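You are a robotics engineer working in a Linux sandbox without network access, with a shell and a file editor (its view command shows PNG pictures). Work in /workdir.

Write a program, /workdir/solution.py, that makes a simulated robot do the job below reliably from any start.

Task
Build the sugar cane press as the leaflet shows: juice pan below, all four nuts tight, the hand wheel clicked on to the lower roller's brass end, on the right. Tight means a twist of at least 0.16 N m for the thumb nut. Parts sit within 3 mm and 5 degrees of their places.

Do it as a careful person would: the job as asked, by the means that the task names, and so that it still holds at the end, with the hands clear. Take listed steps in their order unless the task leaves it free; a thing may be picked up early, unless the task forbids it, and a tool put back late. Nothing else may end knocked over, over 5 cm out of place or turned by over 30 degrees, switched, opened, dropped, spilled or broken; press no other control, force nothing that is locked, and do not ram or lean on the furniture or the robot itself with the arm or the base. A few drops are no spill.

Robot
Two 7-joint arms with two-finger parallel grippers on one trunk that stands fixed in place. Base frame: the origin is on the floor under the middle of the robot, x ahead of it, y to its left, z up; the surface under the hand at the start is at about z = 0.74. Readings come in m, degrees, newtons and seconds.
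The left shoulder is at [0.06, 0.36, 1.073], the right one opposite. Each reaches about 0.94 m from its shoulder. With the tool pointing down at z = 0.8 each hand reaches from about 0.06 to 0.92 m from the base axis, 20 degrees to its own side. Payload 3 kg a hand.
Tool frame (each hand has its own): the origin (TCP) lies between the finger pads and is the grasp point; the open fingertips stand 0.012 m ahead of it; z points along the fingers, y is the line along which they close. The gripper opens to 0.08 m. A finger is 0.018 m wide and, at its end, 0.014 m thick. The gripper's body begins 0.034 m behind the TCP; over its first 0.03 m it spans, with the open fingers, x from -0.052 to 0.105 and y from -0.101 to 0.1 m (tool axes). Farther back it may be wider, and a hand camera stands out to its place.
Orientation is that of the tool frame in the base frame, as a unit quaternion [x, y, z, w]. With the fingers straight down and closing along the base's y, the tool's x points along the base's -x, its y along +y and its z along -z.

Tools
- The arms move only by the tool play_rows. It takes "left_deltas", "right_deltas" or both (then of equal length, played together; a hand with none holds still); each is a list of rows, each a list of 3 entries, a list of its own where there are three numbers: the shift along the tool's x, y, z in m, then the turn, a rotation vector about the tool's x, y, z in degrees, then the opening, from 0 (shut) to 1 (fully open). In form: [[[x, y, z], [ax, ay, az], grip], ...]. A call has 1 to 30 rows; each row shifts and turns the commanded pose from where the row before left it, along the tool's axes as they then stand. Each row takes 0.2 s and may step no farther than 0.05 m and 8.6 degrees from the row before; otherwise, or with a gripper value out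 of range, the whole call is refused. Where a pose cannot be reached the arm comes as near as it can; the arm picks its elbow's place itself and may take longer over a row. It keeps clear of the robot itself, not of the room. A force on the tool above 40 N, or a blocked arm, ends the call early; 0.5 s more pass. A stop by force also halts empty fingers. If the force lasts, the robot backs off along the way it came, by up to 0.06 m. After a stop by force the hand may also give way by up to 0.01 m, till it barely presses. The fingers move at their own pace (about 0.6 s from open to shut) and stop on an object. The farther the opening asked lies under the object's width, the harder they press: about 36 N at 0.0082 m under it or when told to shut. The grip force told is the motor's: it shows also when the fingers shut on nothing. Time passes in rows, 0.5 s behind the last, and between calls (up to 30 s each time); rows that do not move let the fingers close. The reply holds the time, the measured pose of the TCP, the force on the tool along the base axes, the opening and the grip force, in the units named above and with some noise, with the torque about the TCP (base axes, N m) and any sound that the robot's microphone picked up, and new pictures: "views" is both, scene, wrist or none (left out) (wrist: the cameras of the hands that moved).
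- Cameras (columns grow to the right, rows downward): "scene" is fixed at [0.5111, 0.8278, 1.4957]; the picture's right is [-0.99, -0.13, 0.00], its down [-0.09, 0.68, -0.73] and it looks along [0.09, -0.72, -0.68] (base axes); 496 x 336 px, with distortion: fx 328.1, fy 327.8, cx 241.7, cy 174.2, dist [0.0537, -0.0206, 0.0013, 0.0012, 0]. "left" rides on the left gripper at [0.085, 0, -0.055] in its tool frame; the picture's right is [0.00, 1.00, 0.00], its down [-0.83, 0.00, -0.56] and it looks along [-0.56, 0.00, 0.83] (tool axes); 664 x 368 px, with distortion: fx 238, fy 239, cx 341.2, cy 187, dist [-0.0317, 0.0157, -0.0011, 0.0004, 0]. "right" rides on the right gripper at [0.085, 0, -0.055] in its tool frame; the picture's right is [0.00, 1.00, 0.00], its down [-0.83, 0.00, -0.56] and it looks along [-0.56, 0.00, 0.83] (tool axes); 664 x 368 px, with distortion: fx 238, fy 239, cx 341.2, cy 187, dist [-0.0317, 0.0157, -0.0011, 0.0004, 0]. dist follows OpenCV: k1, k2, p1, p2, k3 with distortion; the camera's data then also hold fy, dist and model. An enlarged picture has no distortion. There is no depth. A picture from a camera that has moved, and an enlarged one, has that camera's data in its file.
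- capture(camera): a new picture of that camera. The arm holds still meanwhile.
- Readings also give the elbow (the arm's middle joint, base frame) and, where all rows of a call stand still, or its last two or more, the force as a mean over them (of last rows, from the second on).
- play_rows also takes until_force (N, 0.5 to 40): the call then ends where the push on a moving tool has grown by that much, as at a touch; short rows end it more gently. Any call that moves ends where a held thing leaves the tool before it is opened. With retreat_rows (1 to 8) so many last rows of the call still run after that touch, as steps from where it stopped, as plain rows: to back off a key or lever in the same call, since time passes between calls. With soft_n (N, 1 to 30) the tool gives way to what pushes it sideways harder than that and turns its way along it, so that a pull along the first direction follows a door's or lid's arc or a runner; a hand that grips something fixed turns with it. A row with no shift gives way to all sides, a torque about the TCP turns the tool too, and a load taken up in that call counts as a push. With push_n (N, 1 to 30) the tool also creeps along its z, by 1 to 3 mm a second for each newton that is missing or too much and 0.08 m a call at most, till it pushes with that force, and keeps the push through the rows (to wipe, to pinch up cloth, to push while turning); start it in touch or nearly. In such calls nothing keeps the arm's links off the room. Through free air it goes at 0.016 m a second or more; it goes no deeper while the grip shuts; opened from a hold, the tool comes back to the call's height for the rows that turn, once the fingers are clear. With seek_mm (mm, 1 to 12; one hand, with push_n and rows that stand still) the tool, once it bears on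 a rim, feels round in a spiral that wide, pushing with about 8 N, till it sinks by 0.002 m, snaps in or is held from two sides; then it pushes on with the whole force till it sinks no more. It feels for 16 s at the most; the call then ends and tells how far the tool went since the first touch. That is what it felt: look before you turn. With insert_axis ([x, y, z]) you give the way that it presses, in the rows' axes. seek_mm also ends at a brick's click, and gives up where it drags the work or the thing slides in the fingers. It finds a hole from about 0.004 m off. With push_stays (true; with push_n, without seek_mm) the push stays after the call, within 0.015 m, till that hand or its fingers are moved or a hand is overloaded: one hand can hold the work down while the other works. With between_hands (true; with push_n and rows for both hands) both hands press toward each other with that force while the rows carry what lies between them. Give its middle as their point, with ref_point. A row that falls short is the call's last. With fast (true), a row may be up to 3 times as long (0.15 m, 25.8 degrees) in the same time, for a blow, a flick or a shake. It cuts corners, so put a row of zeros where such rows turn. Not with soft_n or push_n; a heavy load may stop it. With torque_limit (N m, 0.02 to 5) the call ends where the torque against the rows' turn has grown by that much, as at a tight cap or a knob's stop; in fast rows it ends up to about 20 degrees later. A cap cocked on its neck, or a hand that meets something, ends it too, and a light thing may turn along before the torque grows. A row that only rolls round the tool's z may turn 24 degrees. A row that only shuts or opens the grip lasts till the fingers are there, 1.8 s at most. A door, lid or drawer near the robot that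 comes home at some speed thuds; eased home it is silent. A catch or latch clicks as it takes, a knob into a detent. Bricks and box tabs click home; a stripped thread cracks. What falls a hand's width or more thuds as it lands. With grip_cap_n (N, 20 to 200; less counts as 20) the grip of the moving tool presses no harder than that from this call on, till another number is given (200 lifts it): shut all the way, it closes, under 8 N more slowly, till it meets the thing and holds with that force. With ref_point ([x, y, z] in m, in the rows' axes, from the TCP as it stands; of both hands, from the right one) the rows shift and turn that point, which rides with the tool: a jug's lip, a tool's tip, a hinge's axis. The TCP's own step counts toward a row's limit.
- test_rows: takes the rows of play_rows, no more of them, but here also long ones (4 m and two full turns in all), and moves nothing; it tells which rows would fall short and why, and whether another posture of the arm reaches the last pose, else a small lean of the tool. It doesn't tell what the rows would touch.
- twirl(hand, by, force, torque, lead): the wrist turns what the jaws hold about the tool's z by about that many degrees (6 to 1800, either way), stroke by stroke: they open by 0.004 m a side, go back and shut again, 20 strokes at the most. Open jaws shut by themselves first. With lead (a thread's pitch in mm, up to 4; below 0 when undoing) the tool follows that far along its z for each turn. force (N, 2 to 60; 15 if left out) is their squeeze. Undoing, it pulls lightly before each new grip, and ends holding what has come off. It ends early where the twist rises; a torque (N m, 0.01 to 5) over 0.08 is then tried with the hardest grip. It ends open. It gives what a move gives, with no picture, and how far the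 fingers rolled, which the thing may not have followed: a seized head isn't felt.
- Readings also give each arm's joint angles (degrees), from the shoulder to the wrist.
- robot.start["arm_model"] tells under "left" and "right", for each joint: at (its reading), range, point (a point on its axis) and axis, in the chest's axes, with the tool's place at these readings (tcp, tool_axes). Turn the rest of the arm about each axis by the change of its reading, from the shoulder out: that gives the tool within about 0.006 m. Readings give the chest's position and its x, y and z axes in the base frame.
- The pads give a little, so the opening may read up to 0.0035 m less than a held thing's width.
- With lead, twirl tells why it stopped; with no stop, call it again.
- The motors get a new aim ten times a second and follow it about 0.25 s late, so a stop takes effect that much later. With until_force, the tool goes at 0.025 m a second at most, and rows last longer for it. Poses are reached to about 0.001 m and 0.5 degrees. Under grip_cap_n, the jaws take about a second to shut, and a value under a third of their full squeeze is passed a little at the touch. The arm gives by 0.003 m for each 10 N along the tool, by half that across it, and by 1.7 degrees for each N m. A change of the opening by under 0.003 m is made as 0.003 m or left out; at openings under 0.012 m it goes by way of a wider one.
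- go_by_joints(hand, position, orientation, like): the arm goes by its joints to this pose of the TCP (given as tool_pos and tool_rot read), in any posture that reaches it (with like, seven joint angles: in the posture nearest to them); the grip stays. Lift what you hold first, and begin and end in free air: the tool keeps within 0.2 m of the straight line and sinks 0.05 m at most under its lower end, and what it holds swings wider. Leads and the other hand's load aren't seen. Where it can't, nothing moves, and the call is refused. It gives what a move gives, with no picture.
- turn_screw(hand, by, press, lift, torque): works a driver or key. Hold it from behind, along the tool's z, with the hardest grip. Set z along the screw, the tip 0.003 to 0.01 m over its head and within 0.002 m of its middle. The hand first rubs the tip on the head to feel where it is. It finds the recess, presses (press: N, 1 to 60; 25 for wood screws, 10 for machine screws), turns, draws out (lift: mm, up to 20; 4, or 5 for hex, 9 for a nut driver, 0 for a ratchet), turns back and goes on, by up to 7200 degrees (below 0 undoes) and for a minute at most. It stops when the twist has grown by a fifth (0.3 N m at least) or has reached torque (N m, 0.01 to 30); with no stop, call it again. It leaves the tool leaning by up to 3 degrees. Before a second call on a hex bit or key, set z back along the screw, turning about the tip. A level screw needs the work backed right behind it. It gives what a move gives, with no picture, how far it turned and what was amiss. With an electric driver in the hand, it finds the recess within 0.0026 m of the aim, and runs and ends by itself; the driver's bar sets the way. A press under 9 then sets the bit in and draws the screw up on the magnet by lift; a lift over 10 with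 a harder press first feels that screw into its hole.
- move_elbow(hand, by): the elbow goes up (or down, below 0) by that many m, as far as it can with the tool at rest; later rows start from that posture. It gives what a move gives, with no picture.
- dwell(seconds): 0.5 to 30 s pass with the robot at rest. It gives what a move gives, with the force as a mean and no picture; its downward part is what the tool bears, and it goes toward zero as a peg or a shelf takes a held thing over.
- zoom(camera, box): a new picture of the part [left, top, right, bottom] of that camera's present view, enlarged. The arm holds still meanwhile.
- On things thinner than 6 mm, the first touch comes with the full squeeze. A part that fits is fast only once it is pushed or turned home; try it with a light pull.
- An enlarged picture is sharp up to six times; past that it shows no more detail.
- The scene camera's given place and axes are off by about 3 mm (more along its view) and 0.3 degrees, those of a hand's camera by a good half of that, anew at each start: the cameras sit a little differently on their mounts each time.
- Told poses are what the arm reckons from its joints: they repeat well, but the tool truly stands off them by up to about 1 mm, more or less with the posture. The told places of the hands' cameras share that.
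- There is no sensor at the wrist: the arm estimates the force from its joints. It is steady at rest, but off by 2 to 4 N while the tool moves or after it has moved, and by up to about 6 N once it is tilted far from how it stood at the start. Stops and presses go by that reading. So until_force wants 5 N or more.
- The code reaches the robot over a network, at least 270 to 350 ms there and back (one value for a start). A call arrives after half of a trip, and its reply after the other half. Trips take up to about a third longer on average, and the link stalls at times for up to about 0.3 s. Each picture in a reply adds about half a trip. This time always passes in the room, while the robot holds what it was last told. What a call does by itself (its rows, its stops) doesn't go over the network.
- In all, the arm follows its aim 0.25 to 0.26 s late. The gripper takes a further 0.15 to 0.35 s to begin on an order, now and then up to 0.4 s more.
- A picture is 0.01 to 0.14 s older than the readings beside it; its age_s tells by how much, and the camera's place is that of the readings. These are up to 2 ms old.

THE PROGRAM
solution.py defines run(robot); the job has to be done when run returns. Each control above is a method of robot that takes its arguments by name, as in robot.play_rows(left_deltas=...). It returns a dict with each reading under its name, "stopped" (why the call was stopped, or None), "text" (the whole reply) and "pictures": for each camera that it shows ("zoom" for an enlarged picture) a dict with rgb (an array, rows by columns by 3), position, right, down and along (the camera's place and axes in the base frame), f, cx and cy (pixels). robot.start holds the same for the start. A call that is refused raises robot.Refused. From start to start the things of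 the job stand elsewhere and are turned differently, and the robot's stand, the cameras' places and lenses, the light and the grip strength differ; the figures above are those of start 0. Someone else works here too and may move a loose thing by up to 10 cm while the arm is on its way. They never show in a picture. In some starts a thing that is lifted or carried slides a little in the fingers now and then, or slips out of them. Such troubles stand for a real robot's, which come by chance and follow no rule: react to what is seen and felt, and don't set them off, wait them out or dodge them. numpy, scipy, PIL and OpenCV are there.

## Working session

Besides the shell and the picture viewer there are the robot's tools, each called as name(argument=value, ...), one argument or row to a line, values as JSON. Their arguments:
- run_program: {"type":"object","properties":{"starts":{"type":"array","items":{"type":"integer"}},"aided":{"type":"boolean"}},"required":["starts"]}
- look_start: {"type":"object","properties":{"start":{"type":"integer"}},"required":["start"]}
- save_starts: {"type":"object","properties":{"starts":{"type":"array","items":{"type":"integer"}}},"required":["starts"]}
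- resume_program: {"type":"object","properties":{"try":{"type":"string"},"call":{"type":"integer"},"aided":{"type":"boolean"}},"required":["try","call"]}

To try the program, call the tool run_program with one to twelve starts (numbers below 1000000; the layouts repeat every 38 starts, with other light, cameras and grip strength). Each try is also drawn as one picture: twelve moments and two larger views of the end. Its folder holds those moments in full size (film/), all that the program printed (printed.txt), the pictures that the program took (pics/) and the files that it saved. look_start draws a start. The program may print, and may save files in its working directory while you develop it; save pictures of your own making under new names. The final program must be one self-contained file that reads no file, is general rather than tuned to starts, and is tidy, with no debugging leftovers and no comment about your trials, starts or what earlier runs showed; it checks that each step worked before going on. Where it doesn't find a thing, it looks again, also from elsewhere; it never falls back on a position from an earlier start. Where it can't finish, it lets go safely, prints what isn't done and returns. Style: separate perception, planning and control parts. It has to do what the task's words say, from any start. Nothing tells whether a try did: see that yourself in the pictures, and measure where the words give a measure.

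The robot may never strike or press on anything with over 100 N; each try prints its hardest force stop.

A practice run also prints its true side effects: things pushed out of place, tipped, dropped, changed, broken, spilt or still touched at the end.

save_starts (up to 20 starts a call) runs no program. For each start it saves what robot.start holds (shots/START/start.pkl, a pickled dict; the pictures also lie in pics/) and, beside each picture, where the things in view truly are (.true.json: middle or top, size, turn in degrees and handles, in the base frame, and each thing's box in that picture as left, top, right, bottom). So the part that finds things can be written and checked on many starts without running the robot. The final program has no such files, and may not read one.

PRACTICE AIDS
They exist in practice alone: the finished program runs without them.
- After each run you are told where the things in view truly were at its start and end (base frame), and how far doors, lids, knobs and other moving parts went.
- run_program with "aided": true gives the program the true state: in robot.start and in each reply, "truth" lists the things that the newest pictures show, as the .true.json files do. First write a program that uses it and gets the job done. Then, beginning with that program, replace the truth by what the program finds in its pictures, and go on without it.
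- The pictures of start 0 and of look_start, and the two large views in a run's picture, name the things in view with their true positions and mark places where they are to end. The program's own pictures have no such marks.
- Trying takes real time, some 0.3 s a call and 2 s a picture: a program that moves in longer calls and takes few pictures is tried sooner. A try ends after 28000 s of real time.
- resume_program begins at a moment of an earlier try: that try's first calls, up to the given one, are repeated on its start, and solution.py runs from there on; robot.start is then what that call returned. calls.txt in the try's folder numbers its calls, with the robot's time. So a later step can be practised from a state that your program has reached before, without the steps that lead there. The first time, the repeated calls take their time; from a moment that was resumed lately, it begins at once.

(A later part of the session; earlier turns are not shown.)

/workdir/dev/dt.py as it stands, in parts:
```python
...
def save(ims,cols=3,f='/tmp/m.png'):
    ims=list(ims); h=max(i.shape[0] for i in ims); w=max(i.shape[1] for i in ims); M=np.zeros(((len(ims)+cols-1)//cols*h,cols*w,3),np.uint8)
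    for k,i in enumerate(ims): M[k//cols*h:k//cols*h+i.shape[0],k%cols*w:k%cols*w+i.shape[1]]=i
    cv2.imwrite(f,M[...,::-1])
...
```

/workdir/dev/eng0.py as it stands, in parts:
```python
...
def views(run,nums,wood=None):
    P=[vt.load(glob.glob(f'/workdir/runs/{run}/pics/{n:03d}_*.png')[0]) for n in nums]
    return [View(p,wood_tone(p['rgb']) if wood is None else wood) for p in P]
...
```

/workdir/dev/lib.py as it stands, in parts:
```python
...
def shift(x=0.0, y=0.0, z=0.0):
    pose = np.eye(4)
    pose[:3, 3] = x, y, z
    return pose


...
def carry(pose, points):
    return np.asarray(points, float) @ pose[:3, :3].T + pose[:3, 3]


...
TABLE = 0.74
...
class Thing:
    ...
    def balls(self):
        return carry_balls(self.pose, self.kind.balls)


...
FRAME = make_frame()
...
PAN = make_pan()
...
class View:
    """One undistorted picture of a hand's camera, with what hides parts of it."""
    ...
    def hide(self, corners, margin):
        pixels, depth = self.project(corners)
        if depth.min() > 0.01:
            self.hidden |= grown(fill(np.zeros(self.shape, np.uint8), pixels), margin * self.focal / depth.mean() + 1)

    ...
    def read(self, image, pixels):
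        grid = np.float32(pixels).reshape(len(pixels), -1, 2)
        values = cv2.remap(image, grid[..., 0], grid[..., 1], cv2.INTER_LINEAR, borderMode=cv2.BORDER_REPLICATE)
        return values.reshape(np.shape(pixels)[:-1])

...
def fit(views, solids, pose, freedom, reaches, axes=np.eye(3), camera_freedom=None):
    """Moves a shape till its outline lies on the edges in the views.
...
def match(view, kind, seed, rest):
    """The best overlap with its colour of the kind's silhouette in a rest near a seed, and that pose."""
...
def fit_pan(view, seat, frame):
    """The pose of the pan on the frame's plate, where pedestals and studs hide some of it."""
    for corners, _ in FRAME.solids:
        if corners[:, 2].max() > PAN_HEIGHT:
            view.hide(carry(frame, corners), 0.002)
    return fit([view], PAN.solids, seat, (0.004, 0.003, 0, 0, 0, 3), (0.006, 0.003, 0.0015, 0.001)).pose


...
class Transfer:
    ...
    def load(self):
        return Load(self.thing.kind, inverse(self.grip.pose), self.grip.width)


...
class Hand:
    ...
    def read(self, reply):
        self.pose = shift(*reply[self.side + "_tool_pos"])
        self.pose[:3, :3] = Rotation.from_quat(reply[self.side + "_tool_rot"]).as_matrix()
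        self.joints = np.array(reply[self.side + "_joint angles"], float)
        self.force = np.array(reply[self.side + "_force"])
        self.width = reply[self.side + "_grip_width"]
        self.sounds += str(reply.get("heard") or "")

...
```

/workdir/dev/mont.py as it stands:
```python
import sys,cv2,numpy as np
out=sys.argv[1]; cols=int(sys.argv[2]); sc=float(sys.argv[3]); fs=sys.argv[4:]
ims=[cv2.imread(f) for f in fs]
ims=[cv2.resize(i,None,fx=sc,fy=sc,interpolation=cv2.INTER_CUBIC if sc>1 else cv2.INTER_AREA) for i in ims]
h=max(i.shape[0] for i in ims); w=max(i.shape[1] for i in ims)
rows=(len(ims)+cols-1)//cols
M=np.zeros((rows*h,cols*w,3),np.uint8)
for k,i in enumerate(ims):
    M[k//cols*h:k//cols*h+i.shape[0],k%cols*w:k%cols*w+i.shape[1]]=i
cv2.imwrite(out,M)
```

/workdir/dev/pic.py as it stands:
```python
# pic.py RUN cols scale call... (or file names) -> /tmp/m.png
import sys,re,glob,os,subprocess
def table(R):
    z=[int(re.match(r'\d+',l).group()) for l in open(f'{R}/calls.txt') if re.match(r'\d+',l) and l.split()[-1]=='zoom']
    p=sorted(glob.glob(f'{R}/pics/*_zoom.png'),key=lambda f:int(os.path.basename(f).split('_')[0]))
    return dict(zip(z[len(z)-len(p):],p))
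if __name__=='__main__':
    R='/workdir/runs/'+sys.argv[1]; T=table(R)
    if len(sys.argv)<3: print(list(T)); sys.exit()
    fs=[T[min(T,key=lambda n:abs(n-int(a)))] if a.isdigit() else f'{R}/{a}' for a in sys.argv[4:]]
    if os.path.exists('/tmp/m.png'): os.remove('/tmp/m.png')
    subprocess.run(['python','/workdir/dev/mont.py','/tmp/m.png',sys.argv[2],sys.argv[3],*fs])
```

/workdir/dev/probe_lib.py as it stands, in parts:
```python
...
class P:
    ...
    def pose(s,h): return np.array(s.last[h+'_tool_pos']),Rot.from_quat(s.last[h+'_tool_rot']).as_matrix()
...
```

```bash
cd /workdir; cat > dev/t_pan.py <<'E'
# pan in its seat: what the picture gave against the truth
import sys,pickle,glob,os,re
from lib import *
from PIL import Image
np.set_printoptions(precision=1,suppress=True,linewidth=200)
def cases():
  for d in sorted(glob.glob('/workdir/runs/03[045]_start*')):
    L=open(d+'/log.txt').read() if os.path.exists(d+'/log.txt') else ''
    m=re.findall(r'# (\d+) pan \[(.*?)\]mm \[(.*?)\]',L)
    if not m: continue
    V=pickle.load(open(d+'/views.pkl','rb'))
    yield d,m,V
if __name__=='__main__':
  for d,m,V in cases():
    fr=[t for v in V for t in (v['truth'] or []) if 'nut' in t['name'] and abs(t['middle'][2]-.923)<.002]
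    for n,p,r in m:
        v=[v for v in V if v['n']==int(n)][-1]
        T=[t for t in v['truth'] or [] if 'pan' in t['name']]
        print(d[-12:],n,p,'|',r, T and (T[0]['middle'],{k:x for k,x in T[0].items() if 'turn' in k}))
E
cd dev; python t_pan.py | head -8; python - <<'E'
import pickle
V=pickle.load(open('/workdir/runs/035_start128/views.pkl','rb'))
print(V[14]['n'],V[14]['pic'].keys(),{t['name'] for v in V for t in v['truth'] or []}); print([t for t in V[14]['truth'] if 'pan' in t['name']])
E
```

```text
64 dict_keys(['position', 'right', 'down', 'along', 'f', 'cx', 'cy', 'age_s']) {'clamp bearing', 'spacer bearing', 'hand wheel', 'plain roller', 'clay mould', 'leaflet', 'juice pan', 'roller rest', 'thumb nut', 'drive roller', 'wheel holder', 'clay lid', 'bottom bearing'}
[{'name': 'juice pan', 'centre': [0.667, -0.422, 0.755], 'size': [0.098, 0.15, 0.03], 'yaw': 42.0, 'tilt': 0, 'foot_top_z': [0.74, 0.77]}]Traceback (most recent call last):
  File "/workdir/dev/t_pan.py", line 15, in <module>
    fr=[t for v in V for t in (v['truth'] or []) if 'nut' in t['name'] and abs(t['middle'][2]-.923)<.002]
                                                                               ~^^^^^^^^^^
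KeyError: 'middle'
```

```bash
cd /workdir/dev; cat > t_pan.py <<'E'
# pan in its seat: what the picture gave against the truth
import sys,pickle,glob,os,re
from lib import *
import pic as PIC
from PIL import Image
np.set_printoptions(precision=1,suppress=True,linewidth=200)
def cases():
  for d in sorted(glob.glob('/workdir/runs/03[045]_start*')):
    L=open(d+'/log.txt').read() if os.path.exists(d+'/log.txt') else ''
    m=re.findall(r'# (\d+) pan \[(.*?)\]mm \[(.*?)\]',L)
    if not m or not os.path.exists(d+'/views.pkl'): continue
    V=pickle.load(open(d+'/views.pkl','rb'))
    seat=np.array([float(x) for x in re.findall(r'juice pan .*? to SEAT \[(.*?)\]',L)[-1].split()])
    pts={tuple(t['centre']) for v in V[-3:] for t in (v['truth'] or []) if ('nut' in t['name'] and abs(t['centre'][2]-.923)<.002) or ('bearing' in t['name'] and t['centre'][2]>.81)}
    est=[]
    for p in pts:
        dx,dy=p[0]-seat[0],p[1]-seat[1]
        est.append((p[0]-(np.sign(dx)*.03 if p[2]>.92 else 0),p[1]-np.sign(dy)*(.062 if p[2]>.92 else .0627)))
    if not est: continue
    yield d,m,V,seat,np.mean(est,axis=0)
if __name__=='__main__':
  for d,m,V,seat,true in cases():
    for n,p,r in m:
        v=[v for v in V if v['n']==int(n)][-1]
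        T=[t for t in v['truth'] or [] if 'pan' in t['name']]
        right=np.array(v['pic']['right'])
        print(d[-12:],n,'seen',np.array(p.split(),float)[:2],np.array(r.split(),float)[2],'| true-frame',(np.array(T[0]['centre'][:2])-true)*1e3 if T else None,T and T[0]['yaw'],'seat-frame',(seat[:2]-true)*1e3,'closing',right[:2])
E
python t_pan.py
```

```text
034_start115 58 seen [-1.9 -0.3] 0.05 | true-frame [-1.1 -0.1] -90.0 seat-frame [-1.1 -0.9] closing [-1. -0.]
034_start116 58 seen [-1.7  0.2] -0.45 | true-frame [-1.3  1. ] 89.0 seat-frame [-0.7  0.2] closing [-1.  0.]
034_start118 58 seen [-1.6 -0. ] -0.5 | true-frame [-1.1 -0.1] -90.0 seat-frame [-0.5 -0.9] closing [-1.  0.]
034_start119 54 seen [-2.2 -0.4] -0.46 | true-frame [-0.9 -1. ] -90.0 seat-frame [-0.7 -0.2] closing [-1.  0.]
034_start121 90 seen [-1.9 -0.5] 0.35 | true-frame [-1.5  1.1] -90.0 seat-frame [-1.  -0.1] closing [-1.  0.]
034_start122 59 seen [-1.9  1.2] 0.11 | true-frame [-1.4  1.9] 90.0 seat-frame [-1.1  1.6] closing [-1. -0.]
034_start123 58 seen [-0.3  0.6] -0.04 | true-frame [-0.   0.9] 90.0 seat-frame [-0.7 -1. ] closing [-1.  0.]
034_start124 72 seen [ 0.  -2.1] -0.21 | true-frame [-0.4 -2. ] 90.0 seat-frame [-0.5  1.2] closing [ 1. -0.]
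034_start124 80 seen [-0.6 -0.7] -0.65 | true-frame [-1.4 -1. ] 90.0 seat-frame [-0.5  1.2] closing [ 1. -0.]
034_start125 58 seen [-0.2  0.6] -0.19 | true-frame [-0.1  1. ] 90.0 seat-frame [0.4 0.5] closing [-1.  0.]
034_start126 58 seen [-2.8  0. ] -0.25 | true-frame [-2.1  0.1] 90.0 seat-frame [-1.6  0.5] closing [-1.  0.]
034_start127 60 seen [-0.4 -0.6] -0.37 | true-frame [-0.5  0. ] 90.0 seat-frame [-1.  -0.2] closing [ 1. -0.]
034_start148 54 seen [-1.4  0.5] 0.31 | true-frame [-1.  -1.7] -90.0 seat-frame [ 0.7 -0.5] closing [-1. -0.]
035_start128 79 seen [-1.4  1.4] -0.05 | true-frame [-0.1  0.8] 90.0 seat-frame [-0.5  1.4] closing [-1. -0.]
035_start129 80 seen [-1.6  0.3] 0.05 | true-frame [-1.4 -0.1] -90.0 seat-frame [-0.8 -1. ] closing [-1. -0.]
035_start130 58 seen [0.1 1.3] -0.43 | true-frame [1.  0.3] 90.0 seat-frame [ 0.8 -0.6] closing [-1.  0.]
035_start131 70 seen [-1.5  0.6] 0.48 | true-frame [-1.2  1. ] 90.0 seat-frame [-1.3  1.4] closing [-1. -0.]
035_start132 54 seen [-1.8  2.1] -0.36 | true-frame [-1.1  2. ] -90.0 seat-frame [-0.5  1. ] closing [-1.  0.]
035_start132 62 seen [-2.6 -1.2] 0.18 | true-frame [-1.1 -0. ] -90.0 seat-frame [-0.5  1. ] closing [-1.  0.]
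035_start134 58 seen [-0.2 -0.1] 0.51 | true-frame [ 0.1 -0.1] -90.0 seat-frame [0.2 0.7] closing [-1.  0.]
035_start135 79 seen [-2.5  1.1] 0.18 | true-frame [-2.1  2. ] 90.0 seat-frame [-1.6  0.2] closing [-1. -0.]
035_start137 59 seen [-1.2 -1.4] -0.36 | true-frame [-0.1 -1. ] -90.0 seat-frame [-0.2 -1. ] closing [-1.  0.]
035_start143 58 seen [-1.3 -0.1] 0.31 | true-frame [-1.4  0.2] -90.0 seat-frame [-0.1  1.1] closing [-1. -0.]
035_start147 95 seen [-0.5 -1.2] -0.26 | true-frame [ 1. -1.] 90.0 seat-frame [ 0.9 -1. ] closing [-1.  0.]
035_start151 94 seen [-3.2  2.1] -0.12 | true-frame [-1.7  2. ] -90.0 seat-frame [-1.2  0.4] closing [-1.  0.]
035_start151 102 seen [-2.9  0.1] -0.46 | true-frame [-1.7  1. ] -90.0 seat-frame [-1.2  0.4] closing [-1.  0.]
035_start162 94 seen [2.5 0.3] -0.46 | true-frame [-12.    0.1] 90.0 seat-frame [-14.4  -1.2] closing [1. 0.]
```

```bash
cd /workdir; python dev/pic.py 035_start135 2 1.0 79 && cp /tmp/m.png /tmp/m1.png; python dev/pic.py 039_start212 2 1.0 60 && cp /tmp/m.png /tmp/m2.png; python - <<'E'
from PIL import Image
a=Image.open('/tmp/m1.png'); b=Image.open('/tmp/m2.png'); print(a.size,b.size)
b=b.crop((230,0,460,200)).resize((690,600),Image.LANCZOS); a=a.crop((0,0,a.size[0]//2,a.size[1]))
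m=Image.new('RGB',(a.size[0]+690,max(600,a.size[1]))); m.paste(a,(0,0)); m.paste(b,(a.size[0],0)); m.save('/tmp/m.png')
E
```

```text
(1328, 370) (1328, 370)
```

View /tmp/m.png

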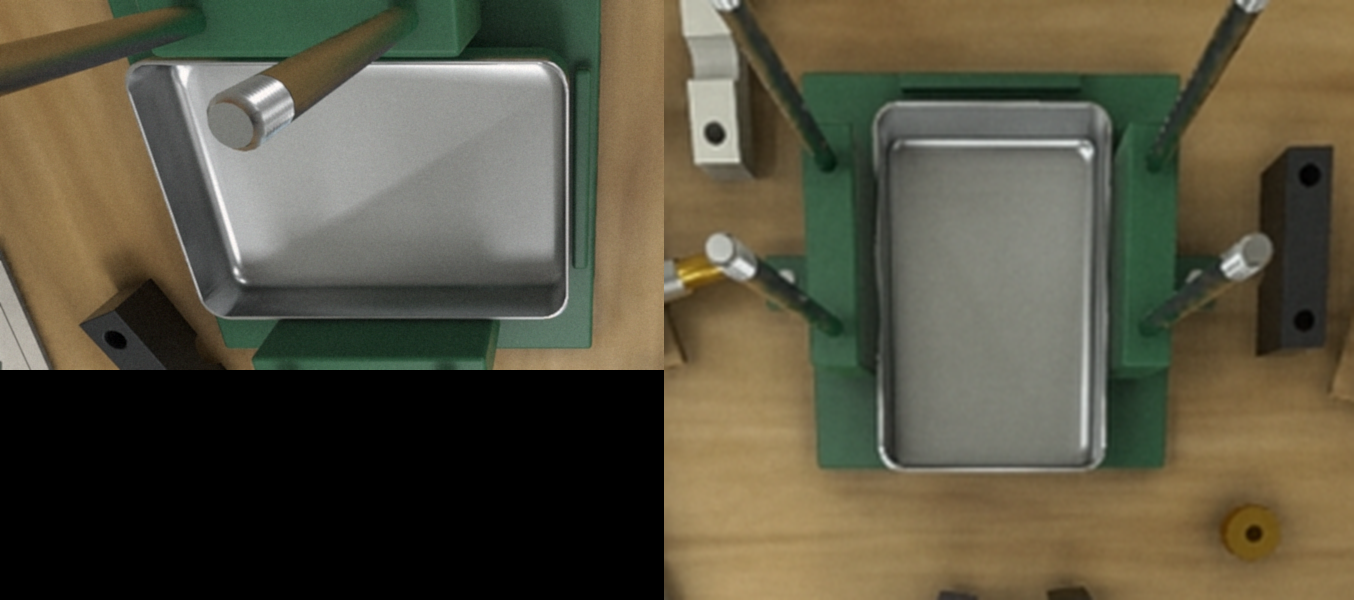

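```bash
cd /workdir/dev; cat > t_pan2.py <<'E'
from t_pan import *
import lib,cv2
E=[]
for d,m,V,seat,true in cases():
    if '162' in d: continue
    tab=PIC.table(d)
    for n,p,r in m:
        v=[v for v in V if v['n']==int(n)][-1]
        T=[t for t in v['truth'] or [] if 'pan' in t['name']][0]
        p_=dict(v['pic']); p_['rgb']=np.array(Image.open(tab[int(n)]).convert('RGB'))
        def mk(): return View(p_,*v['args'])
        frame=shift(*seat[:2],TABLE); S=shift(*seat)
        pan=fit_pan(mk(),S,frame)
        w=mk(); w.hide(carry(pan,PAN.balls[:,:3]),0.003)
        f=fit([w],FRAME.solids,frame,(0.003,0.003,0,0,0,1),(0.004,0.002,0.001))
        w=mk(); w.hide(carry(pan,PAN.balls[:,:3]),0.003)
        g=fit([w],FRAME.solids,frame,(0.003,0.003,0.002,0,0,1),(0.004,0.002,0.001))
        t=(np.array(T['centre'][:2])-true)*1e3
        a=(pan[:2,3]-seat[:2])*1e3; b=(pan[:2,3]-f.pose[:2,3])*1e3
        print(d[-12:],t,'abs err',a-t,'rel err',b-t,'frame err',(f.pose[:2,3]-true)*1e3,round(f.score,2),(g.pose[:3,3]-[*true,TABLE])*1e3,'cam',(w.pose[:3,3]-frame[:3,3])*1e3)
        E.append([*(a-t),*(b-t)])
print(np.mean(E,0).round(2).tolist(),np.std(E,0).round(2).tolist())
E
OMP_NUM_THREADS=1 python t_pan2.py
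```

```text
034_start115 [-1.1 -0.1] abs err [-0.7 -0.2] rel err [-0.1  0.4] frame err [-1.8 -1.5] 0.93 [-1.8 -1.7  0.4] cam [-76.3 -84.6 275.9]
034_start116 [-1.3  1. ] abs err [-0.5 -0.8] rel err [ 0.5 -0.1] frame err [-1.6 -0.5] 0.94 [-1.6 -0.9  0.7] cam [-74.8 -84.7 279.1]
034_start118 [-1.1 -0.1] abs err [-0.6  0. ] rel err [0.3 0.4] frame err [-1.3 -1.3] 0.89 [-1.3 -1.5  0.4] cam [-75.2 -83.6 277.1]
034_start119 [-0.9 -1. ] abs err [-1.2  0.6] rel err [-0.1 -0.1] frame err [-1.8  0.5] 0.9 [-1.8  0.   0.8] cam [-76.3 -83.6 280.3]
034_start121 [-1.5  1.1] abs err [-0.3 -1.6] rel err [ 0.4 -1.5] frame err [-1.7 -0.2] 0.91 [-1.7 -0.6  0.6] cam [-74.7 -86.8 280.4]
034_start122 [-1.4  1.9] abs err [-0.5 -0.5] rel err [0.2 0.1] frame err [-1.8  1. ] 0.87 [-1.8  0.5  0.7] cam [-75.1 -84.2 277.5]
034_start123 [-0.   0.9] abs err [-0.3 -0.3] rel err [0.3 0.2] frame err [-1.3 -1.5] 0.82 [-1.3 -2.   0.8] cam [-74.3 -85.7 279.5]
034_start124 [-0.4 -2. ] abs err [ 1.2 -1.6] rel err [ 0.3 -0.3] frame err [ 0.3 -0.1] 0.87 [0.3 0.6 1.2] cam [-73.   83.6 281.9]
034_start124 [-1.4 -1. ] abs err [ 1.5 -1.5] rel err [0.7 0.2] frame err [ 0.3 -0.4] 0.86 [0.3 0.4 1.3] cam [-72.9  85.2 279.9]
034_start125 [-0.1  1. ] abs err [-0.1 -0.4] rel err [ 0.6 -0.1] frame err [-0.3  0.3] 0.88 [-0.2 -0.4  1. ] cam [-76.1 -82.6 276.4]
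034_start126 [-2.1  0.1] abs err [-0.7 -0. ] rel err [0.3 0.1] frame err [-2.6  0.3] 0.86 [-2.6 -0.   0.6] cam [-74.4 -82.7 279. ]
034_start127 [-0.5  0. ] abs err [ 0.2 -1.1] rel err [ 0.5 -0.5] frame err [-1.3 -0.8] 0.89 [-1.3 -0.   1.2] cam [-73.6  86.6 279.4]
034_start148 [-1.  -1.7] abs err [-0.5  2.1] rel err [0.5 1. ] frame err [-0.2  0.6] 0.89 [-0.2 -0.   1.1] cam [-74.3 -87.3 279.3]
035_start128 [-0.1  0.8] abs err [-1.2  0.6] rel err [-0.3  0.3] frame err [-1.5  1.7] 0.88 [-1.4  1.3  0.7] cam [-72.8 -83.4 279.8]
035_start129 [-1.4 -0.1] abs err [-0.2  0.4] rel err [0.8 0. ] frame err [-1.8 -0.7] 0.91 [-1.7 -1.2  0.8] cam [-73.5 -84.1 275. ]
035_start130 [1.  0.3] abs err [-0.9  1. ] rel err [-0.3  1.3] frame err [ 0.2 -0.9] 0.89 [ 0.2 -1.4  0.8] cam [-74.3 -83.4 275.8]
035_start131 [-1.2  1. ] abs err [-0.2 -0.5] rel err [0.3 0.1] frame err [-1.8  0.8] 0.93 [-1.8  0.4  0.8] cam [-73.9 -85.5 279.8]
035_start132 [-1.1  2. ] abs err [-0.7  0.2] rel err [0.2 0.1] frame err [-1.5  1. ] 0.89 [-1.4  0.7  0.6] cam [-75.6 -81.2 280.1]
035_start132 [-1.1 -0. ] abs err [-1.4 -1.2] rel err [-0.8 -1.1] frame err [-1.2  0.8] 0.88 [-1.2  0.6  0.4] cam [-75.3 -82.  280. ]
035_start134 [ 0.1 -0.1] abs err [-0.2  0. ] rel err [ 0.3 -0.2] frame err [-0.3  0.9] 0.88 [-0.3  0.2  1.1] cam [-73.5 -82.8 276.9]
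035_start135 [-2.1  2. ] abs err [-0.4 -0.8] rel err [0.4 0.1] frame err [-2.4 -0.7] 0.9 [-2.4 -1.   0.6] cam [-75.4 -85.4 281.5]
035_start137 [-0.1 -1. ] abs err [-1.2 -0.4] rel err [-0.4  0.6] frame err [-0.9 -2. ] 0.93 [-0.9 -2.3  0.6] cam [-72.6 -86.  280.9]
035_start143 [-1.4  0.2] abs err [ 0.1 -0.3] rel err [ 0.7 -0.3] frame err [-0.8  1. ] 0.86 [-0.7  0.4  1.1] cam [-74.9 -81.8 278. ]
035_start147 [ 1. -1.] abs err [-1.5 -0.2] rel err [-0.5 -0.3] frame err [-0.1 -0.9] 0.97 [-0.1 -1.1  0.4] cam [-72.8 -85.2 276.4]
035_start151 [-1.7  2. ] abs err [-1.4  0. ] rel err [-0.6  0.5] frame err [-2.1 -0.1] 0.9 [-2.  -0.4  0.6] cam [-76.1 -83.8 277.9]
035_start151 [-1.7  1. ] abs err [-1.2 -0.9] rel err [-0.5 -0.2] frame err [-1.9 -0.3] 0.9 [-1.9 -0.6  0.4] cam [-75.8 -84.9 278.3]
[-0.5, -0.28, 0.14, 0.03] [0.71, 0.82, 0.44, 0.55]
```

```bash
cd /workdir; for d in runs/0{27,28,30,34,35}_*; do [ -f $d/log.txt ] && python - $d <<'E'
import sys,re
d=sys.argv[1]; L=open(d+'/log.txt').read().split('\n')
take=None
for i,l in enumerate(L):
    if re.match(r'# \d+ take',l): take=l; k=0; seat=re.findall(r'\[(.*?)\]',l)
    if 'left the tool' in l and take:
        pos=re.findall(r'\[(.*?)\]',l)[0]
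        nth=sum(1 for x in L[L.index(take):i] if 'play_rows' in x)
        print(d[-12:],' '.join(take.split()[4:6]),'call',nth,'from',seat[0],'to',seat[1],'at',pos)
E
done
```

```text
/028_start45 juice pan call 5 from  0.6999 -0.2451  0.755  to 0.6568 0.139  0.7664 at 0.6104, -0.0987, 0.9635
030_start103 thumb nut call 17 from  0.4648 -0.1947  0.7485 to 0.6877 0.0029 0.9225 at 0.6747, 0.0096, 0.9685
030_start105 juice pan call 5 from  0.7629 -0.3509  0.755  to  0.6582 -0.0094  0.7658 at 0.6887, -0.3369, 0.9633
030_start111 clamp bearing call 4 from 0.8164 0.1867 0.756  to 0.6573 0.0521 0.8973 at 0.8252, 0.2203, 0.8295
/030_start45 clamp bearing call 4 from 0.4895 0.0926 0.756  to 0.6566 0.0776 0.8977 at 0.4935, 0.0926, 0.8346
/030_start99 thumb nut call 25 from  0.4611 -0.2492  0.7485 to 0.5766 0.0779 0.9217 at 0.5193, 0.4666, 1.0642
034_start116 thumb nut call 5 from  0.5807 -0.1756  0.7485 to 0.6769 0.1024 0.9225 at 0.5709, 0.006, 0.8979
034_start116 thumb nut call 4 from  0.5573 -0.0403  0.7485 to 0.6769 0.1024 0.9225 at 0.5562, -0.04, 0.8296
034_start121 juice pan call 6 from  0.6998 -0.244   0.755  to 0.6565 0.1398 0.767  at 0.6255, -0.2341, 0.9644
034_start123 bottom bearing call 5 from  0.5709 -0.2323  0.751  to 0.6566 0.1511 0.821  at 0.6051, -0.2266, 0.9972
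034_start123 bottom bearing call 4 from  0.5273 -0.2919  0.782  to  0.5713 -0.2309  0.751  at 0.5331, -0.2912, 0.8761
034_start123 bottom bearing call 5 from  0.577  -0.2442  0.75   to  0.5713 -0.2309  0.782  at 0.5729, -0.2383, 0.8887
034_start123 thumb nut call 4 from  0.4923 -0.0129  0.7485 to 0.6266 0.1512 0.9225 at 0.4919, -0.0128, 0.8293
035_start132 clamp bearing call 4 from  0.5715 -0.0106  0.756  to  0.7564 -0.121   0.898  at 0.5663, -0.0146, 0.8425
035_start132 clamp bearing call 5 from 0.6144 0.1346 0.7817 to 0.7569 0.003  0.898  at 0.6037, 0.1401, 0.8883
035_start135 bottom bearing call 5 from 0.4848 0.3755 0.751  to 0.6554 0.0782 0.821  at 0.4795, 0.37, 0.8327
035_start135 bottom bearing call 6 from  0.597  -0.2541  0.782  to 0.6554 0.0782 0.821  at 0.5978, -0.2478, 0.8879
035_start135 bottom bearing call 5 from 0.4845 0.4322 0.782  to 0.6556 0.2022 0.821  at 0.4805, 0.4263, 0.8891
035_start135 clamp bearing call 6 from 0.4805 0.3002 0.756  to 0.6554 0.0782 0.898  at 0.4776, 0.2922, 0.9507
035_start135 clamp bearing call 5 from 0.5129 0.2522 0.756  to 0.4805 0.3002 0.7817 at 0.5216, 0.285, 0.8432
035_start151 clamp bearing call 4 from  0.515  -0.0075  0.756  to 0.6553 0.0784 0.898  at 0.5225, -0.0137, 0.8348
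035_start162 bottom bearing call 4 from 0.558  0.1929 0.751  to 0.8066 0.2017 0.821  at 0.5597, 0.186, 0.8211Traceback (most recent call last):
  File "<stdin>", line 7, in <module>
IndexError: list index out of range
Traceback (most recent call last):
  File "<stdin>", line 7, in <module>
IndexError: list index out of range
Traceback (most recent call last):
  File "<stdin>", line 7, in <module>
IndexError: list index out of range
Traceback (most recent call last):
  File "<stdin>", line 7, in <module>
IndexError: list index out of range
Traceback (most recent call last):
  File "<stdin>", line 7, in <module>
IndexError: list index out of range
Traceback (most recent call last):
  File "<stdin>", line 7, in <module>
IndexError: list index out of range
```

```bash
cd /workdir
sed -n '/^class Scene/,$p' src/d_planning.py | sed -n '16,420p'
```

```text
    def outlines(self, *without):
        """A group of balls for each known thing."""
        fixed = [carry_balls(pose, kind.balls)
                 for kind, pose in ((FRAME, self.frame), (LEAFLET, self.leaflet)) if pose is not None]
        stands = [carry_balls(pose, STANDS[kind]) for kind, pose in self.stands.items()]
        return fixed + stands + [thing.balls() for thing in self.things if thing not in without]

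    def room(self, *without):
        wall = np.inf if self.leaflet is None else self.leaflet[0, 3] + 0.19
        return Room(np.vstack([self.strangers] + self.outlines(*without)), wall)

    def is_on_table(self, point):
        x, y, _ = carry(inverse(self.frame), point)
        abreast = self.ground[np.abs(self.ground[:, 1] - point[1]) < 0.25, 0]
        behind_edge = point[0] > abreast.min() - GROUND_STEP / 2 if len(abreast) else x > -0.42
        return behind_edge and x < 0.28 and abs(y) < 0.8 and (abs(x) > 0.088 or abs(y) > 0.085)

    def is_backdrop(self, tool, thing):
        """Whether the hand's camera would see a part, even a tall one, against the table."""
        eye = (tool @ CAMERA)[:3, 3]
        top = np.array([*thing.position[:2], TABLE + min(thing.kind.length, 0.085)])
        return self.is_on_table(top + (top - eye) * (top[2] - TABLE) / max(eye[2] - top[2], 0.01))

    def missing(self):
        return [kind for kind in LOOSE_KINDS if sum(thing.kind is kind for thing in self.things) < kind.count]

    def add(self, finds):
        """Takes in new finds. Of two in one place, or of too many of a kind, the surer ones stay."""
        things = [thing for thing in self.things if thing.seated]
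        for thing in sorted(self.loose() + finds, key=lambda thing: -thing.sureness):
            wanted = sum(other.kind is thing.kind for other in things) < thing.kind.count
            if wanted and not any(distance(thing.pose, other.pose) < 0.45 * (thing.kind.size + other.kind.size)
                                  for other in things if not other.seated):
                things.append(thing)
        self.things = things

    def note_stands(self):
        for thing in self.loose():
            if thing.kind in STANDS and abs(thing.position[2] - TABLE - thing.kind.rests[0][2, 3]) < 0.002:
                self.stands[thing.kind] = shift(*thing.position) @ turn(Z, bearing_of(thing.pose[:3, 1]) - 90)

    def has_ground(self, point):
        return np.linalg.norm((self.ground - point)[:, :2], axis=1).min(initial=1.0) < 2 * GROUND_STEP

    def free_spots(self, radius, spacing, near, *without):
        """Middles of free circles on the table.

        The roomy ones near a place come first, as far as they are within both arms' reach and well away from the edge.
        """
        def on_ground(points, reach):
            patches = cKDTree(self.ground).query_ball_point(points, reach, return_length=True)
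            return patches / np.pi * (GROUND_STEP / reach) ** 2

        points = self.ground[on_ground(self.ground, radius) > 0.9]
        clearance = cKDTree(self.room(*without).balls[:, :2]).query(points[:, :2])[0] - radius
        farthest = np.hypot(points[:, 0] - 0.06, np.abs(points[:, 1]) + 0.36)
        merit = (np.minimum(clearance, 0.07) - 0.05 * np.linalg.norm(points - near, axis=1)
                 - 0.2 * np.clip(farthest - 0.74, 0, 0.2) + 0.12 * on_ground(points, 0.1))
        merit[(clearance < 0.012) | (np.linalg.norm(points - self.frame[:3, 3], axis=1) < 0.15 + radius)] = -np.inf
        while merit.max(initial=-np.inf) > -np.inf:
            point = points[np.argmax(merit)]
            merit[np.linalg.norm(points - point, axis=1) < spacing] = -np.inf
            yield point


@dataclass
class Stance:
    """A hand on a part, with a measure of how awkward that is."""
    side: str
    cost: float
    part: np.ndarray
    tool: np.ndarray
    short: float       # how far before that pose the hand has to stop
    posture: Posture   # of the arm before it goes in

    @property
    def outer(self):
        return self.posture.tool


@dataclass
class Transfer:
    """A part is taken and brought to its seat or to another place."""
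    thing: Thing
    grip: Grip
    take: Stance
    put: Stance
    cost: float
    to_seat: bool = False

    @property
    def load(self):
        return Load(self.thing.kind, inverse(self.grip.pose), self.grip.width)


@dataclass
class Drag:
    """A part slides over the table under a fingertip. The wheel is pinched by its rim, to slide or to swivel."""
    thing: Thing
    press: Stance
    opening: float
    motion: np.ndarray   # of hand and part, in the base frame


def way_in(room, tool, opening, entry, most_short):
    """How far before its pose the hand must stop on its way in (or None), and the least gap till there."""
    length = np.linalg.norm(entry)
    near = np.arange(0, most_short + 0.001, 0.004)
    gap, short = 1.0, None
    for left in np.concatenate([np.linspace(near[-1], length, 5)[1:], near[::-1]]):
        here = room.hand_gap(moved(tool, entry * left / length), opening)
        if here < WORK_MARGIN:
            break
        gap, short = min(gap, here), left if left <= near[-1] else None
    return short, gap


def all_round(point, lays):
    return [shift(*point) @ turn(Z, heading) @ lay for lay in lays for heading in range(0, 360, 30)]


def by_cost(options):
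    return sorted(options, key=lambda option: option.cost)


class Planner:
    """Chooses the hand, the grip and, where a part can't go straight to its seat, a detour."""

    def __init__(self, arms, scene):
        self.arms, self.scene = arms, scene
        self.failed = []   # stances that went wrong
        self.visited = []  # poses in which a part has been set down; to do so again would lead in a circle

    def forget(self):
        self.failed, self.visited = [], []

    def is_repeat(self, part):
        return any(distance(part, other) < 0.01 and part[2, :3] @ other[2, :3] > 0.7 for other in self.visited)

    # ---- Where a hand can be ----

    def stances(self, room, part, tool, opening, entry, most_short=0.0):
        """The hands that can come in along the entry to a tool pose."""
        lean = angle_between(-Z, tool[:3, 2])
        arms = {side: arm for side, arm in self.arms.items() if lean < 80 and arm.may_reach(tool)}
        short, gap = way_in(room, tool, opening, entry, most_short) if arms else (None, 0.0)
        for side, arm in arms.items() if short is not None else ():
            failures = sum(1 if distance(other.tool, tool) < 0.01 and swing(other.tool, tool) < 10 else 0.5
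                           for other in self.failed if other.side == side and distance(other.tool, tool) < 0.05)
            inner = failures < 2 and arm.reach_afresh(moved(tool, entry * short / np.linalg.norm(entry)))
            outer = inner and arm.reach(moved(tool, entry), inner.joints, rounds=15)
            if outer and min(room.wrist_gap(inner), room.wrist_gap(outer)) > 0.006:
                cost = max(arm.strain(inner), arm.strain(outer)) + lean / 60 + 0.005 / gap + short * 20 + 2 * failures
                yield Stance(side, cost + 2 * abs(tool[2, 1]), part, tool, short, outer)

    def table_stances(self, room, kind, parts, grip):
        tools = [part @ grip.pose for part in parts]
        slant = 0.6 if kind in (*ROLLERS, WHEEL) else 0.3   # how steeply the jaws may close
        return by_cost(stance for part, tool in zip(parts, tools)
                       if abs(tool[2, 1]) < slant and (part[2, 2] > 0.85 or not grip.hangs)
                       for stance in self.stances(room, part, tool, grip.width + JAW_ROOM, way_up(kind, tool)))

    def takes(self, room, thing, grip):
        parts = [thing.pose @ symmetry for symmetry in HANDLING[thing.kind].symmetries]
        return self.table_stances(room, thing.kind, parts, grip)

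    def seat_stances(self, room, kind, seat, grip):
        handling = HANDLING[kind]
        parts = [self.scene.frame @ seat @ symmetry for symmetry in handling.symmetries if grip.seats]
        return by_cost(stance for part in parts for stance in self.stances(
            room, part, part @ grip.pose, grip.width + RELEASE_ROOM, handling.entry, handling.short))

    def holds(self, room, thing):
        """The grips with which a part can be taken, the handy ones first, each with its stances."""
        options = ((grip, self.takes(room, thing, grip)) for grip in HANDLING[thing.kind].grips)
        return ((grip, takes) for grip, takes in options if takes)

    # ---- Transfers ----

    def can_carry(self, room, transfer):
        """Whether the hand gets to the part, and with it to the other end, directly or by way of the open air."""
        arm, start, end = self.arms[transfer.take.side], transfer.take.posture, transfer.put.posture
        width, load = transfer.grip.width, transfer.load
        if not any(ways_home(arm, room, start, width, load)):
            return False
        return (any(routes(arm, room, start.joints, start.tool, end.tool, width, load))
                or any(ways_home(arm, room, end, width, load)))

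    def best_transfer(self, room, thing, holds, puts_for, busy_side=None, to_beat=np.inf):
        """The easiest way to take a part and bring it to one of the stances that its grip allows, or None."""
        best = None
        for grip, takes in holds:
            if 2 * grip.awkwardness + GOOD_ENOUGH > to_beat:
                break
            options = [Transfer(thing, grip, take, put,
                                grip.awkwardness + take.cost + put.cost + 0.3 * (take.side != busy_side)
                                + abs(take.posture.joints[6] - put.posture.joints[6]) / 300)
                       for put in puts_for(grip) if not self.is_repeat(put.part)
                       for take in takes if take.side == put.side]
            for option in by_cost(options)[:3]:
                if option.cost < to_beat and self.can_carry(room, option):
                    best, to_beat = option, option.cost
        return best

    def seating(self, things, seat, busy_side=None):
        """A transfer that takes one of the parts straight to the seat, or None."""
        best = None
        for thing in things:
            room = self.scene.room(thing)
            puts_for = functools.partial(self.seat_stances, room, thing.kind, seat)
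            best = self.best_transfer(room, thing, self.holds(room, thing), puts_for,
                                      busy_side, best.cost if best else np.inf) or best
        return best and replace(best, to_seat=True)

    def seat_visit(self, kind, seat):
        """A transfer with nothing to carry, for a part that is in its seat; or None."""
        room = self.scene.room()
        options = [Transfer(Thing(kind, put.part), grip, put, put, grip.awkwardness + put.cost, True)
                   for grip in HANDLING[kind].grips for put in self.seat_stances(room, kind, seat, grip)]
        return next(iter(by_cost(options)), None)

    def places(self, kind, lays, near, *without):
        """Groups of poses in which a part can be set down; for the wheel, its holder comes first."""
        if kind is WHEEL and kind in self.scene.stands:
            yield from ([self.scene.stands[kind] @ turn(Z, end)] for end in (0, 180))
        spots = self.scene.free_spots(np.linalg.norm(kind.balls[:, :3], axis=1).max(), 0.06, near, *without)
        yield from (all_round(point, lays) for point in itertools.islice(spots, 12 if lays else 0))

    def relays(self, thing, lays, least=0.0):
        """A few transfers that take a part to roomy places, at least that far from where it is."""
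        room = self.scene.room(thing)
        holds = list(self.holds(room, thing))
        transfers = (self.best_transfer(room, thing, holds,
                                        functools.partial(self.table_stances, room, thing.kind, parts))
                     for parts in self.places(thing.kind, lays, thing.position, thing)
                     if distance(parts[0], thing.pose) >= least)
        return itertools.islice(filter(None, transfers), 4 if holds else 0)

    def handovers(self, thing, seat):
        """Transfers to any place, however tight, where a hand that can seat the part can take it."""
        kind, room, handling = thing.kind, self.scene.room(thing), HANDLING[thing.kind]
        holds = list(self.holds(room, thing))
        seatings = [(grip, {put.side for put in self.seat_stances(room, kind, seat, grip)}) for grip in handling.grips]
        seatings = [(grip, sides) for grip, sides in seatings if sides]
        for point in self.scene.free_spots(kind.size / 2, 0.03, thing.position, thing) if holds and seatings else ():
            parts = [part for part in all_round(point, handling.lays[:1]) if room.part_gap(kind, part) > 0.008 and any(
                take.side in sides for grip, sides in seatings for take in self.takes(room, Thing(kind, part), grip))]
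            yield from filter(None, [self.best_transfer(room, thing, holds,
                                                        functools.partial(self.table_stances, room, kind, parts))])

    def set_downs(self, side, load, near):
        """Stances in which a hand can get rid of what it holds, if need be with the part just over the table."""
        handling, room = HANDLING[load.kind], self.scene.room()
        grip = Grip(inverse(load.pose), load.width, 0)
        for lift, lays in itertools.product((0, 0.01), (handling.lays, handling.halfway, load.kind.rests[1:])):
            for parts in self.places(load.kind, [moved(lay, Z * lift) for lay in lays], near):
                yield from [stance for stance in self.table_stances(room, load.kind, parts, grip)
                            if stance.side == side][:2]

    # ---- Drags ----

    def presses(self, room, thing):
        """Ways to put the shut fingers, or one of the open ones, on top of a part: (stance, opening)."""
        handling, top, found = HANDLING[thing.kind], carry(thing.pose, thing.kind.corners)[:, 2].max(), []
        tilts = (15, -15, 30, -30, 45) if handling.tippy else (0, 15, -15, 30, -30, 45)
        for touch, heading, tilt, finger in itertools.product(handling.touches, range(0, 360, 15), tilts, (0, -1, 1)):
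            tool, opening = pointing(heading, tilt), 0.078 * abs(finger)
            tip = tool[:3, :3] @ (-0.009 * np.sign(tilt), finger * (opening / 2 + 0.007), 0.012)
            tool = placed(tool, carry(thing.pose, touch) * (1, 1, 0) + Z * top - tip)
            if room.hand_gap(tool, opening) > WORK_MARGIN:
                found += [(stance, opening) for stance in self.stances(room, thing.pose, tool, opening, Z * HOVER)]
        return found

    def pinches(self, room, thing):
        """Ways to take a lying wheel by its rim, between two spokes: (stance, opening)."""
        opening, spots = 2 * RIM_TUBE + 0.008, [turn(Y, angle)[:3, 2] * RIM for angle in range(30, 360, 60)]
        tools = [placed(pointing(bearing_of(point - thing.position) + side * 90, tilt),
                        (*point[:2], max(point[2], TABLE + 0.018)))
                 for point in carry(thing.pose, spots) for side in SIDES for tilt in both_ways(0, 15, 30)
                 if abs(thing.pose[2, 1]) > 0.7]
        return [(stance, opening) for tool in tools
                for stance in self.stances(room, thing.pose, tool, opening, Z * HOVER)]

    def drags(self, thing, is_goal):
        """Drags to places, well apart, where the part meets a test; the short ones first.

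        A tall part goes only lengthwise, and one that tips easily is touched a little behind its middle.
        """
        kind, room, ends = thing.kind, self.scene.room(thing), []
        behind = 0.4 * STROKE * HANDLING[kind].tippy
        presses = sorted((self.pinches if kind is WHEEL else self.presses)(room, thing),
                         key=lambda press: press[0].cost + 5 * press[1])
        margin, height = min(room.part_gap(kind, thing.pose) - 0.0003, WORK_MARGIN), 2 * (thing.position[2] - TABLE)
        ways = [(turn(Z, bearing_of(thing.pose[:3, 0]) + angle)[:3, 0], presses) for angle in np.arange(0, 360, 7.5)
                if kind is WHEEL or height * abs(np.sin(np.radians(angle))) < 0.0225]
        for length in np.arange(0.01, 0.2, 0.01):
            ways = [(way, [(press, opening) for press, opening in presses
                           if room.hand_gap(moved(press.tool, way * length), opening) > WORK_MARGIN])
                    for way, presses in ways
                    if presses and room.part_gap(kind, moved(thing.pose, way * length)) >= margin]
            for way, presses in ways:
                spare = Thing(kind, moved(thing.pose, way * (length - 0.005)))   # the part may lag behind the finger
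                is_new = all(distance(spare.pose, end) > 0.015 for end in ends)
                if presses and is_new and self.scene.has_ground(spare.position) and is_goal(room, spare):
                    drags = (Drag(thing, replace(press, tool=moved(press.tool, -way * behind)), opening,
                                  shift(*way * length)) for press, opening in presses)
                    for drag in itertools.islice((drag for drag in drags if self.can_drag(room, drag)), 1):
                        ends.append(spare.pose)
                        yield drag

    def swivels(self, thing):
        """Drags that turn the wheel by the top of its rim, and its holder with it; that is done only once."""
        holder, room = self.scene.stands.get(thing.kind), self.scene.room(thing)
        in_holder = thing.kind is WHEEL and holder is not None and distance(holder, thing.pose) < 0.01
        if in_holder and not self.scene.holder_turned:
            motions = [holder @ turn(Z, angle) @ inverse(holder) for angle in both_ways(14, 22)]
            drags = (Drag(thing, take, grip.width + JAW_ROOM, motion) for motion in motions
                     for grip, takes in self.holds(room, thing) if grip.hangs for take in takes)
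            yield from (drag for drag in drags if self.can_drag(room, drag))

    def can_drag(self, room, drag):
        press, arm, end = drag.press, self.arms[drag.press.side], drag.motion @ drag.press.tool
        poses = glide(press.outer, press.tool) + glide(press.tool, end) + glide(end, moved(end, Z * HOVER))
        return (follow(arm, room, press.posture.joints, poses, drag.opening, WORK_MARGIN, None, 5) is not None
                and any(ways_home(arm, room, press.posture, drag.opening, None)))

    def remoteness(self, thing):
        return min(np.linalg.norm(thing.position - arm.shoulder) for arm in self.arms.values())

    # ---- Detours ----

    @staticmethod
    def after(move, test):
        """What a test gives with the part where the move would leave it."""
        thing, pose = move.thing, move.thing.pose
        thing.pose = move.motion @ pose if isinstance(move, Drag) else settled(thing.kind, move.put.part)
        outcome = test()
        thing.pose = pose
        return outcome

    def blockers(self, kind, seat):
        """The loose parts in the way of taking or seating a part of this kind, fewest first; then its neighbours."""
        loose, groups = self.scene.loose(), []
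        bare = self.scene.room(*loose)
        rooms = {other: Room(other.balls(), bare.wall) for other in loose}
        for thing, grip in itertools.product(self.scene.loose(kind), HANDLING[kind].grips):
            puts = self.seat_stances(bare, kind, seat, grip)[:4]
            for take, put in itertools.product(self.takes(bare, thing, grip)[:4], puts or [None]):
                tools = [take.tool, moved(take.tool, Z * HOVER / 2)] + ([moved(put.tool, Z * put.short)] if put else [])
                group = [other for other in loose if other is not thing and (
                    min(rooms[other].hand_gap(tool, grip.width + JAW_ROOM) for tool in tools) < WORK_MARGIN
                    or rooms[other].part_gap(kind, self.scene.frame @ seat) < 0.001)]
                direct = put and put.side == take.side
                groups.append((not direct, len(group) + (WHEEL in [other.kind for other in group]), take.cost, group))
        in_the_way = [thing for *_, group in sorted(groups, key=lambda entry: entry[:3]) for thing in group]
        neighbours = [other for thing in self.scene.loose(kind) for other in loose
                      if other is not thing and distance(other.pose, thing.pose) < 0.1 + other.kind.length / 2]
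        return list(dict.fromkeys(in_the_way + neighbours))

    def next_move(self, kind, seat, busy_side=None):
        """The transfer to the seat; failing that, the plainest move that makes one possible; or None."""
        things, handling = self.scene.loose(kind), HANDLING[kind]

        def seats():
            return self.seating(things, seat, busy_side)

        def nears(thing):
            return seats() or any(self.after(move, seats) for move in self.relays(thing, handling.lays))

        def turns(thing):
            return (move for move in self.relays(thing, handling.halfway) if self.after(move, lambda: nears(thing)))

        def detours(thing):
            toppled = thing.pose[2, 2] < 0.9
            drags = itertools.islice(self.drags(thing, lambda room, part: any(self.holds(room, part))), 8)
            slides = (move for move in itertools.chain(self.swivels(thing), drags)
                      if self.after(move, lambda: nears(thing) or (toppled and any(turns(thing)))))
            return itertools.chain(turns(thing), slides) if toppled else itertools.chain(slides, turns(thing))

        def moves():
            yield seats()
            yield from (move for thing in things
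                        for move in self.relays(thing, handling.lays) if self.after(move, seats))
            yield from (move for thing in things for move in detours(thing))
            clearings = [move for other in self.blockers(kind, seat)[:3]
                         for move in itertools.islice(self.relays(other, HANDLING[other.kind].lays, least=0.08), 2)]
            yield from (move for move in clearings if self.after(move, seats))
            yield from (move for thing in things if thing.pose[2, 2] > 0.9
                        for move in self.handovers(thing, seat) if self.after(move, seats))
            for gain, thing in itertools.product((0.08, 0.05, 0.02, 0.008), things):
                if self.remoteness(thing) > 0.85:
                    yield from self.drags(thing, lambda _, part: self.remoteness(part) < self.remoteness(thing) - gain)
            yield from clearings
            for gain, thing in itertools.product((0.05, 0.02), things):
                yield from self.drags(thing, lambda room, part: room.elbow_room(part) > room.elbow_room(thing) + gain)

        return next(filter(None, moves()), None)
```

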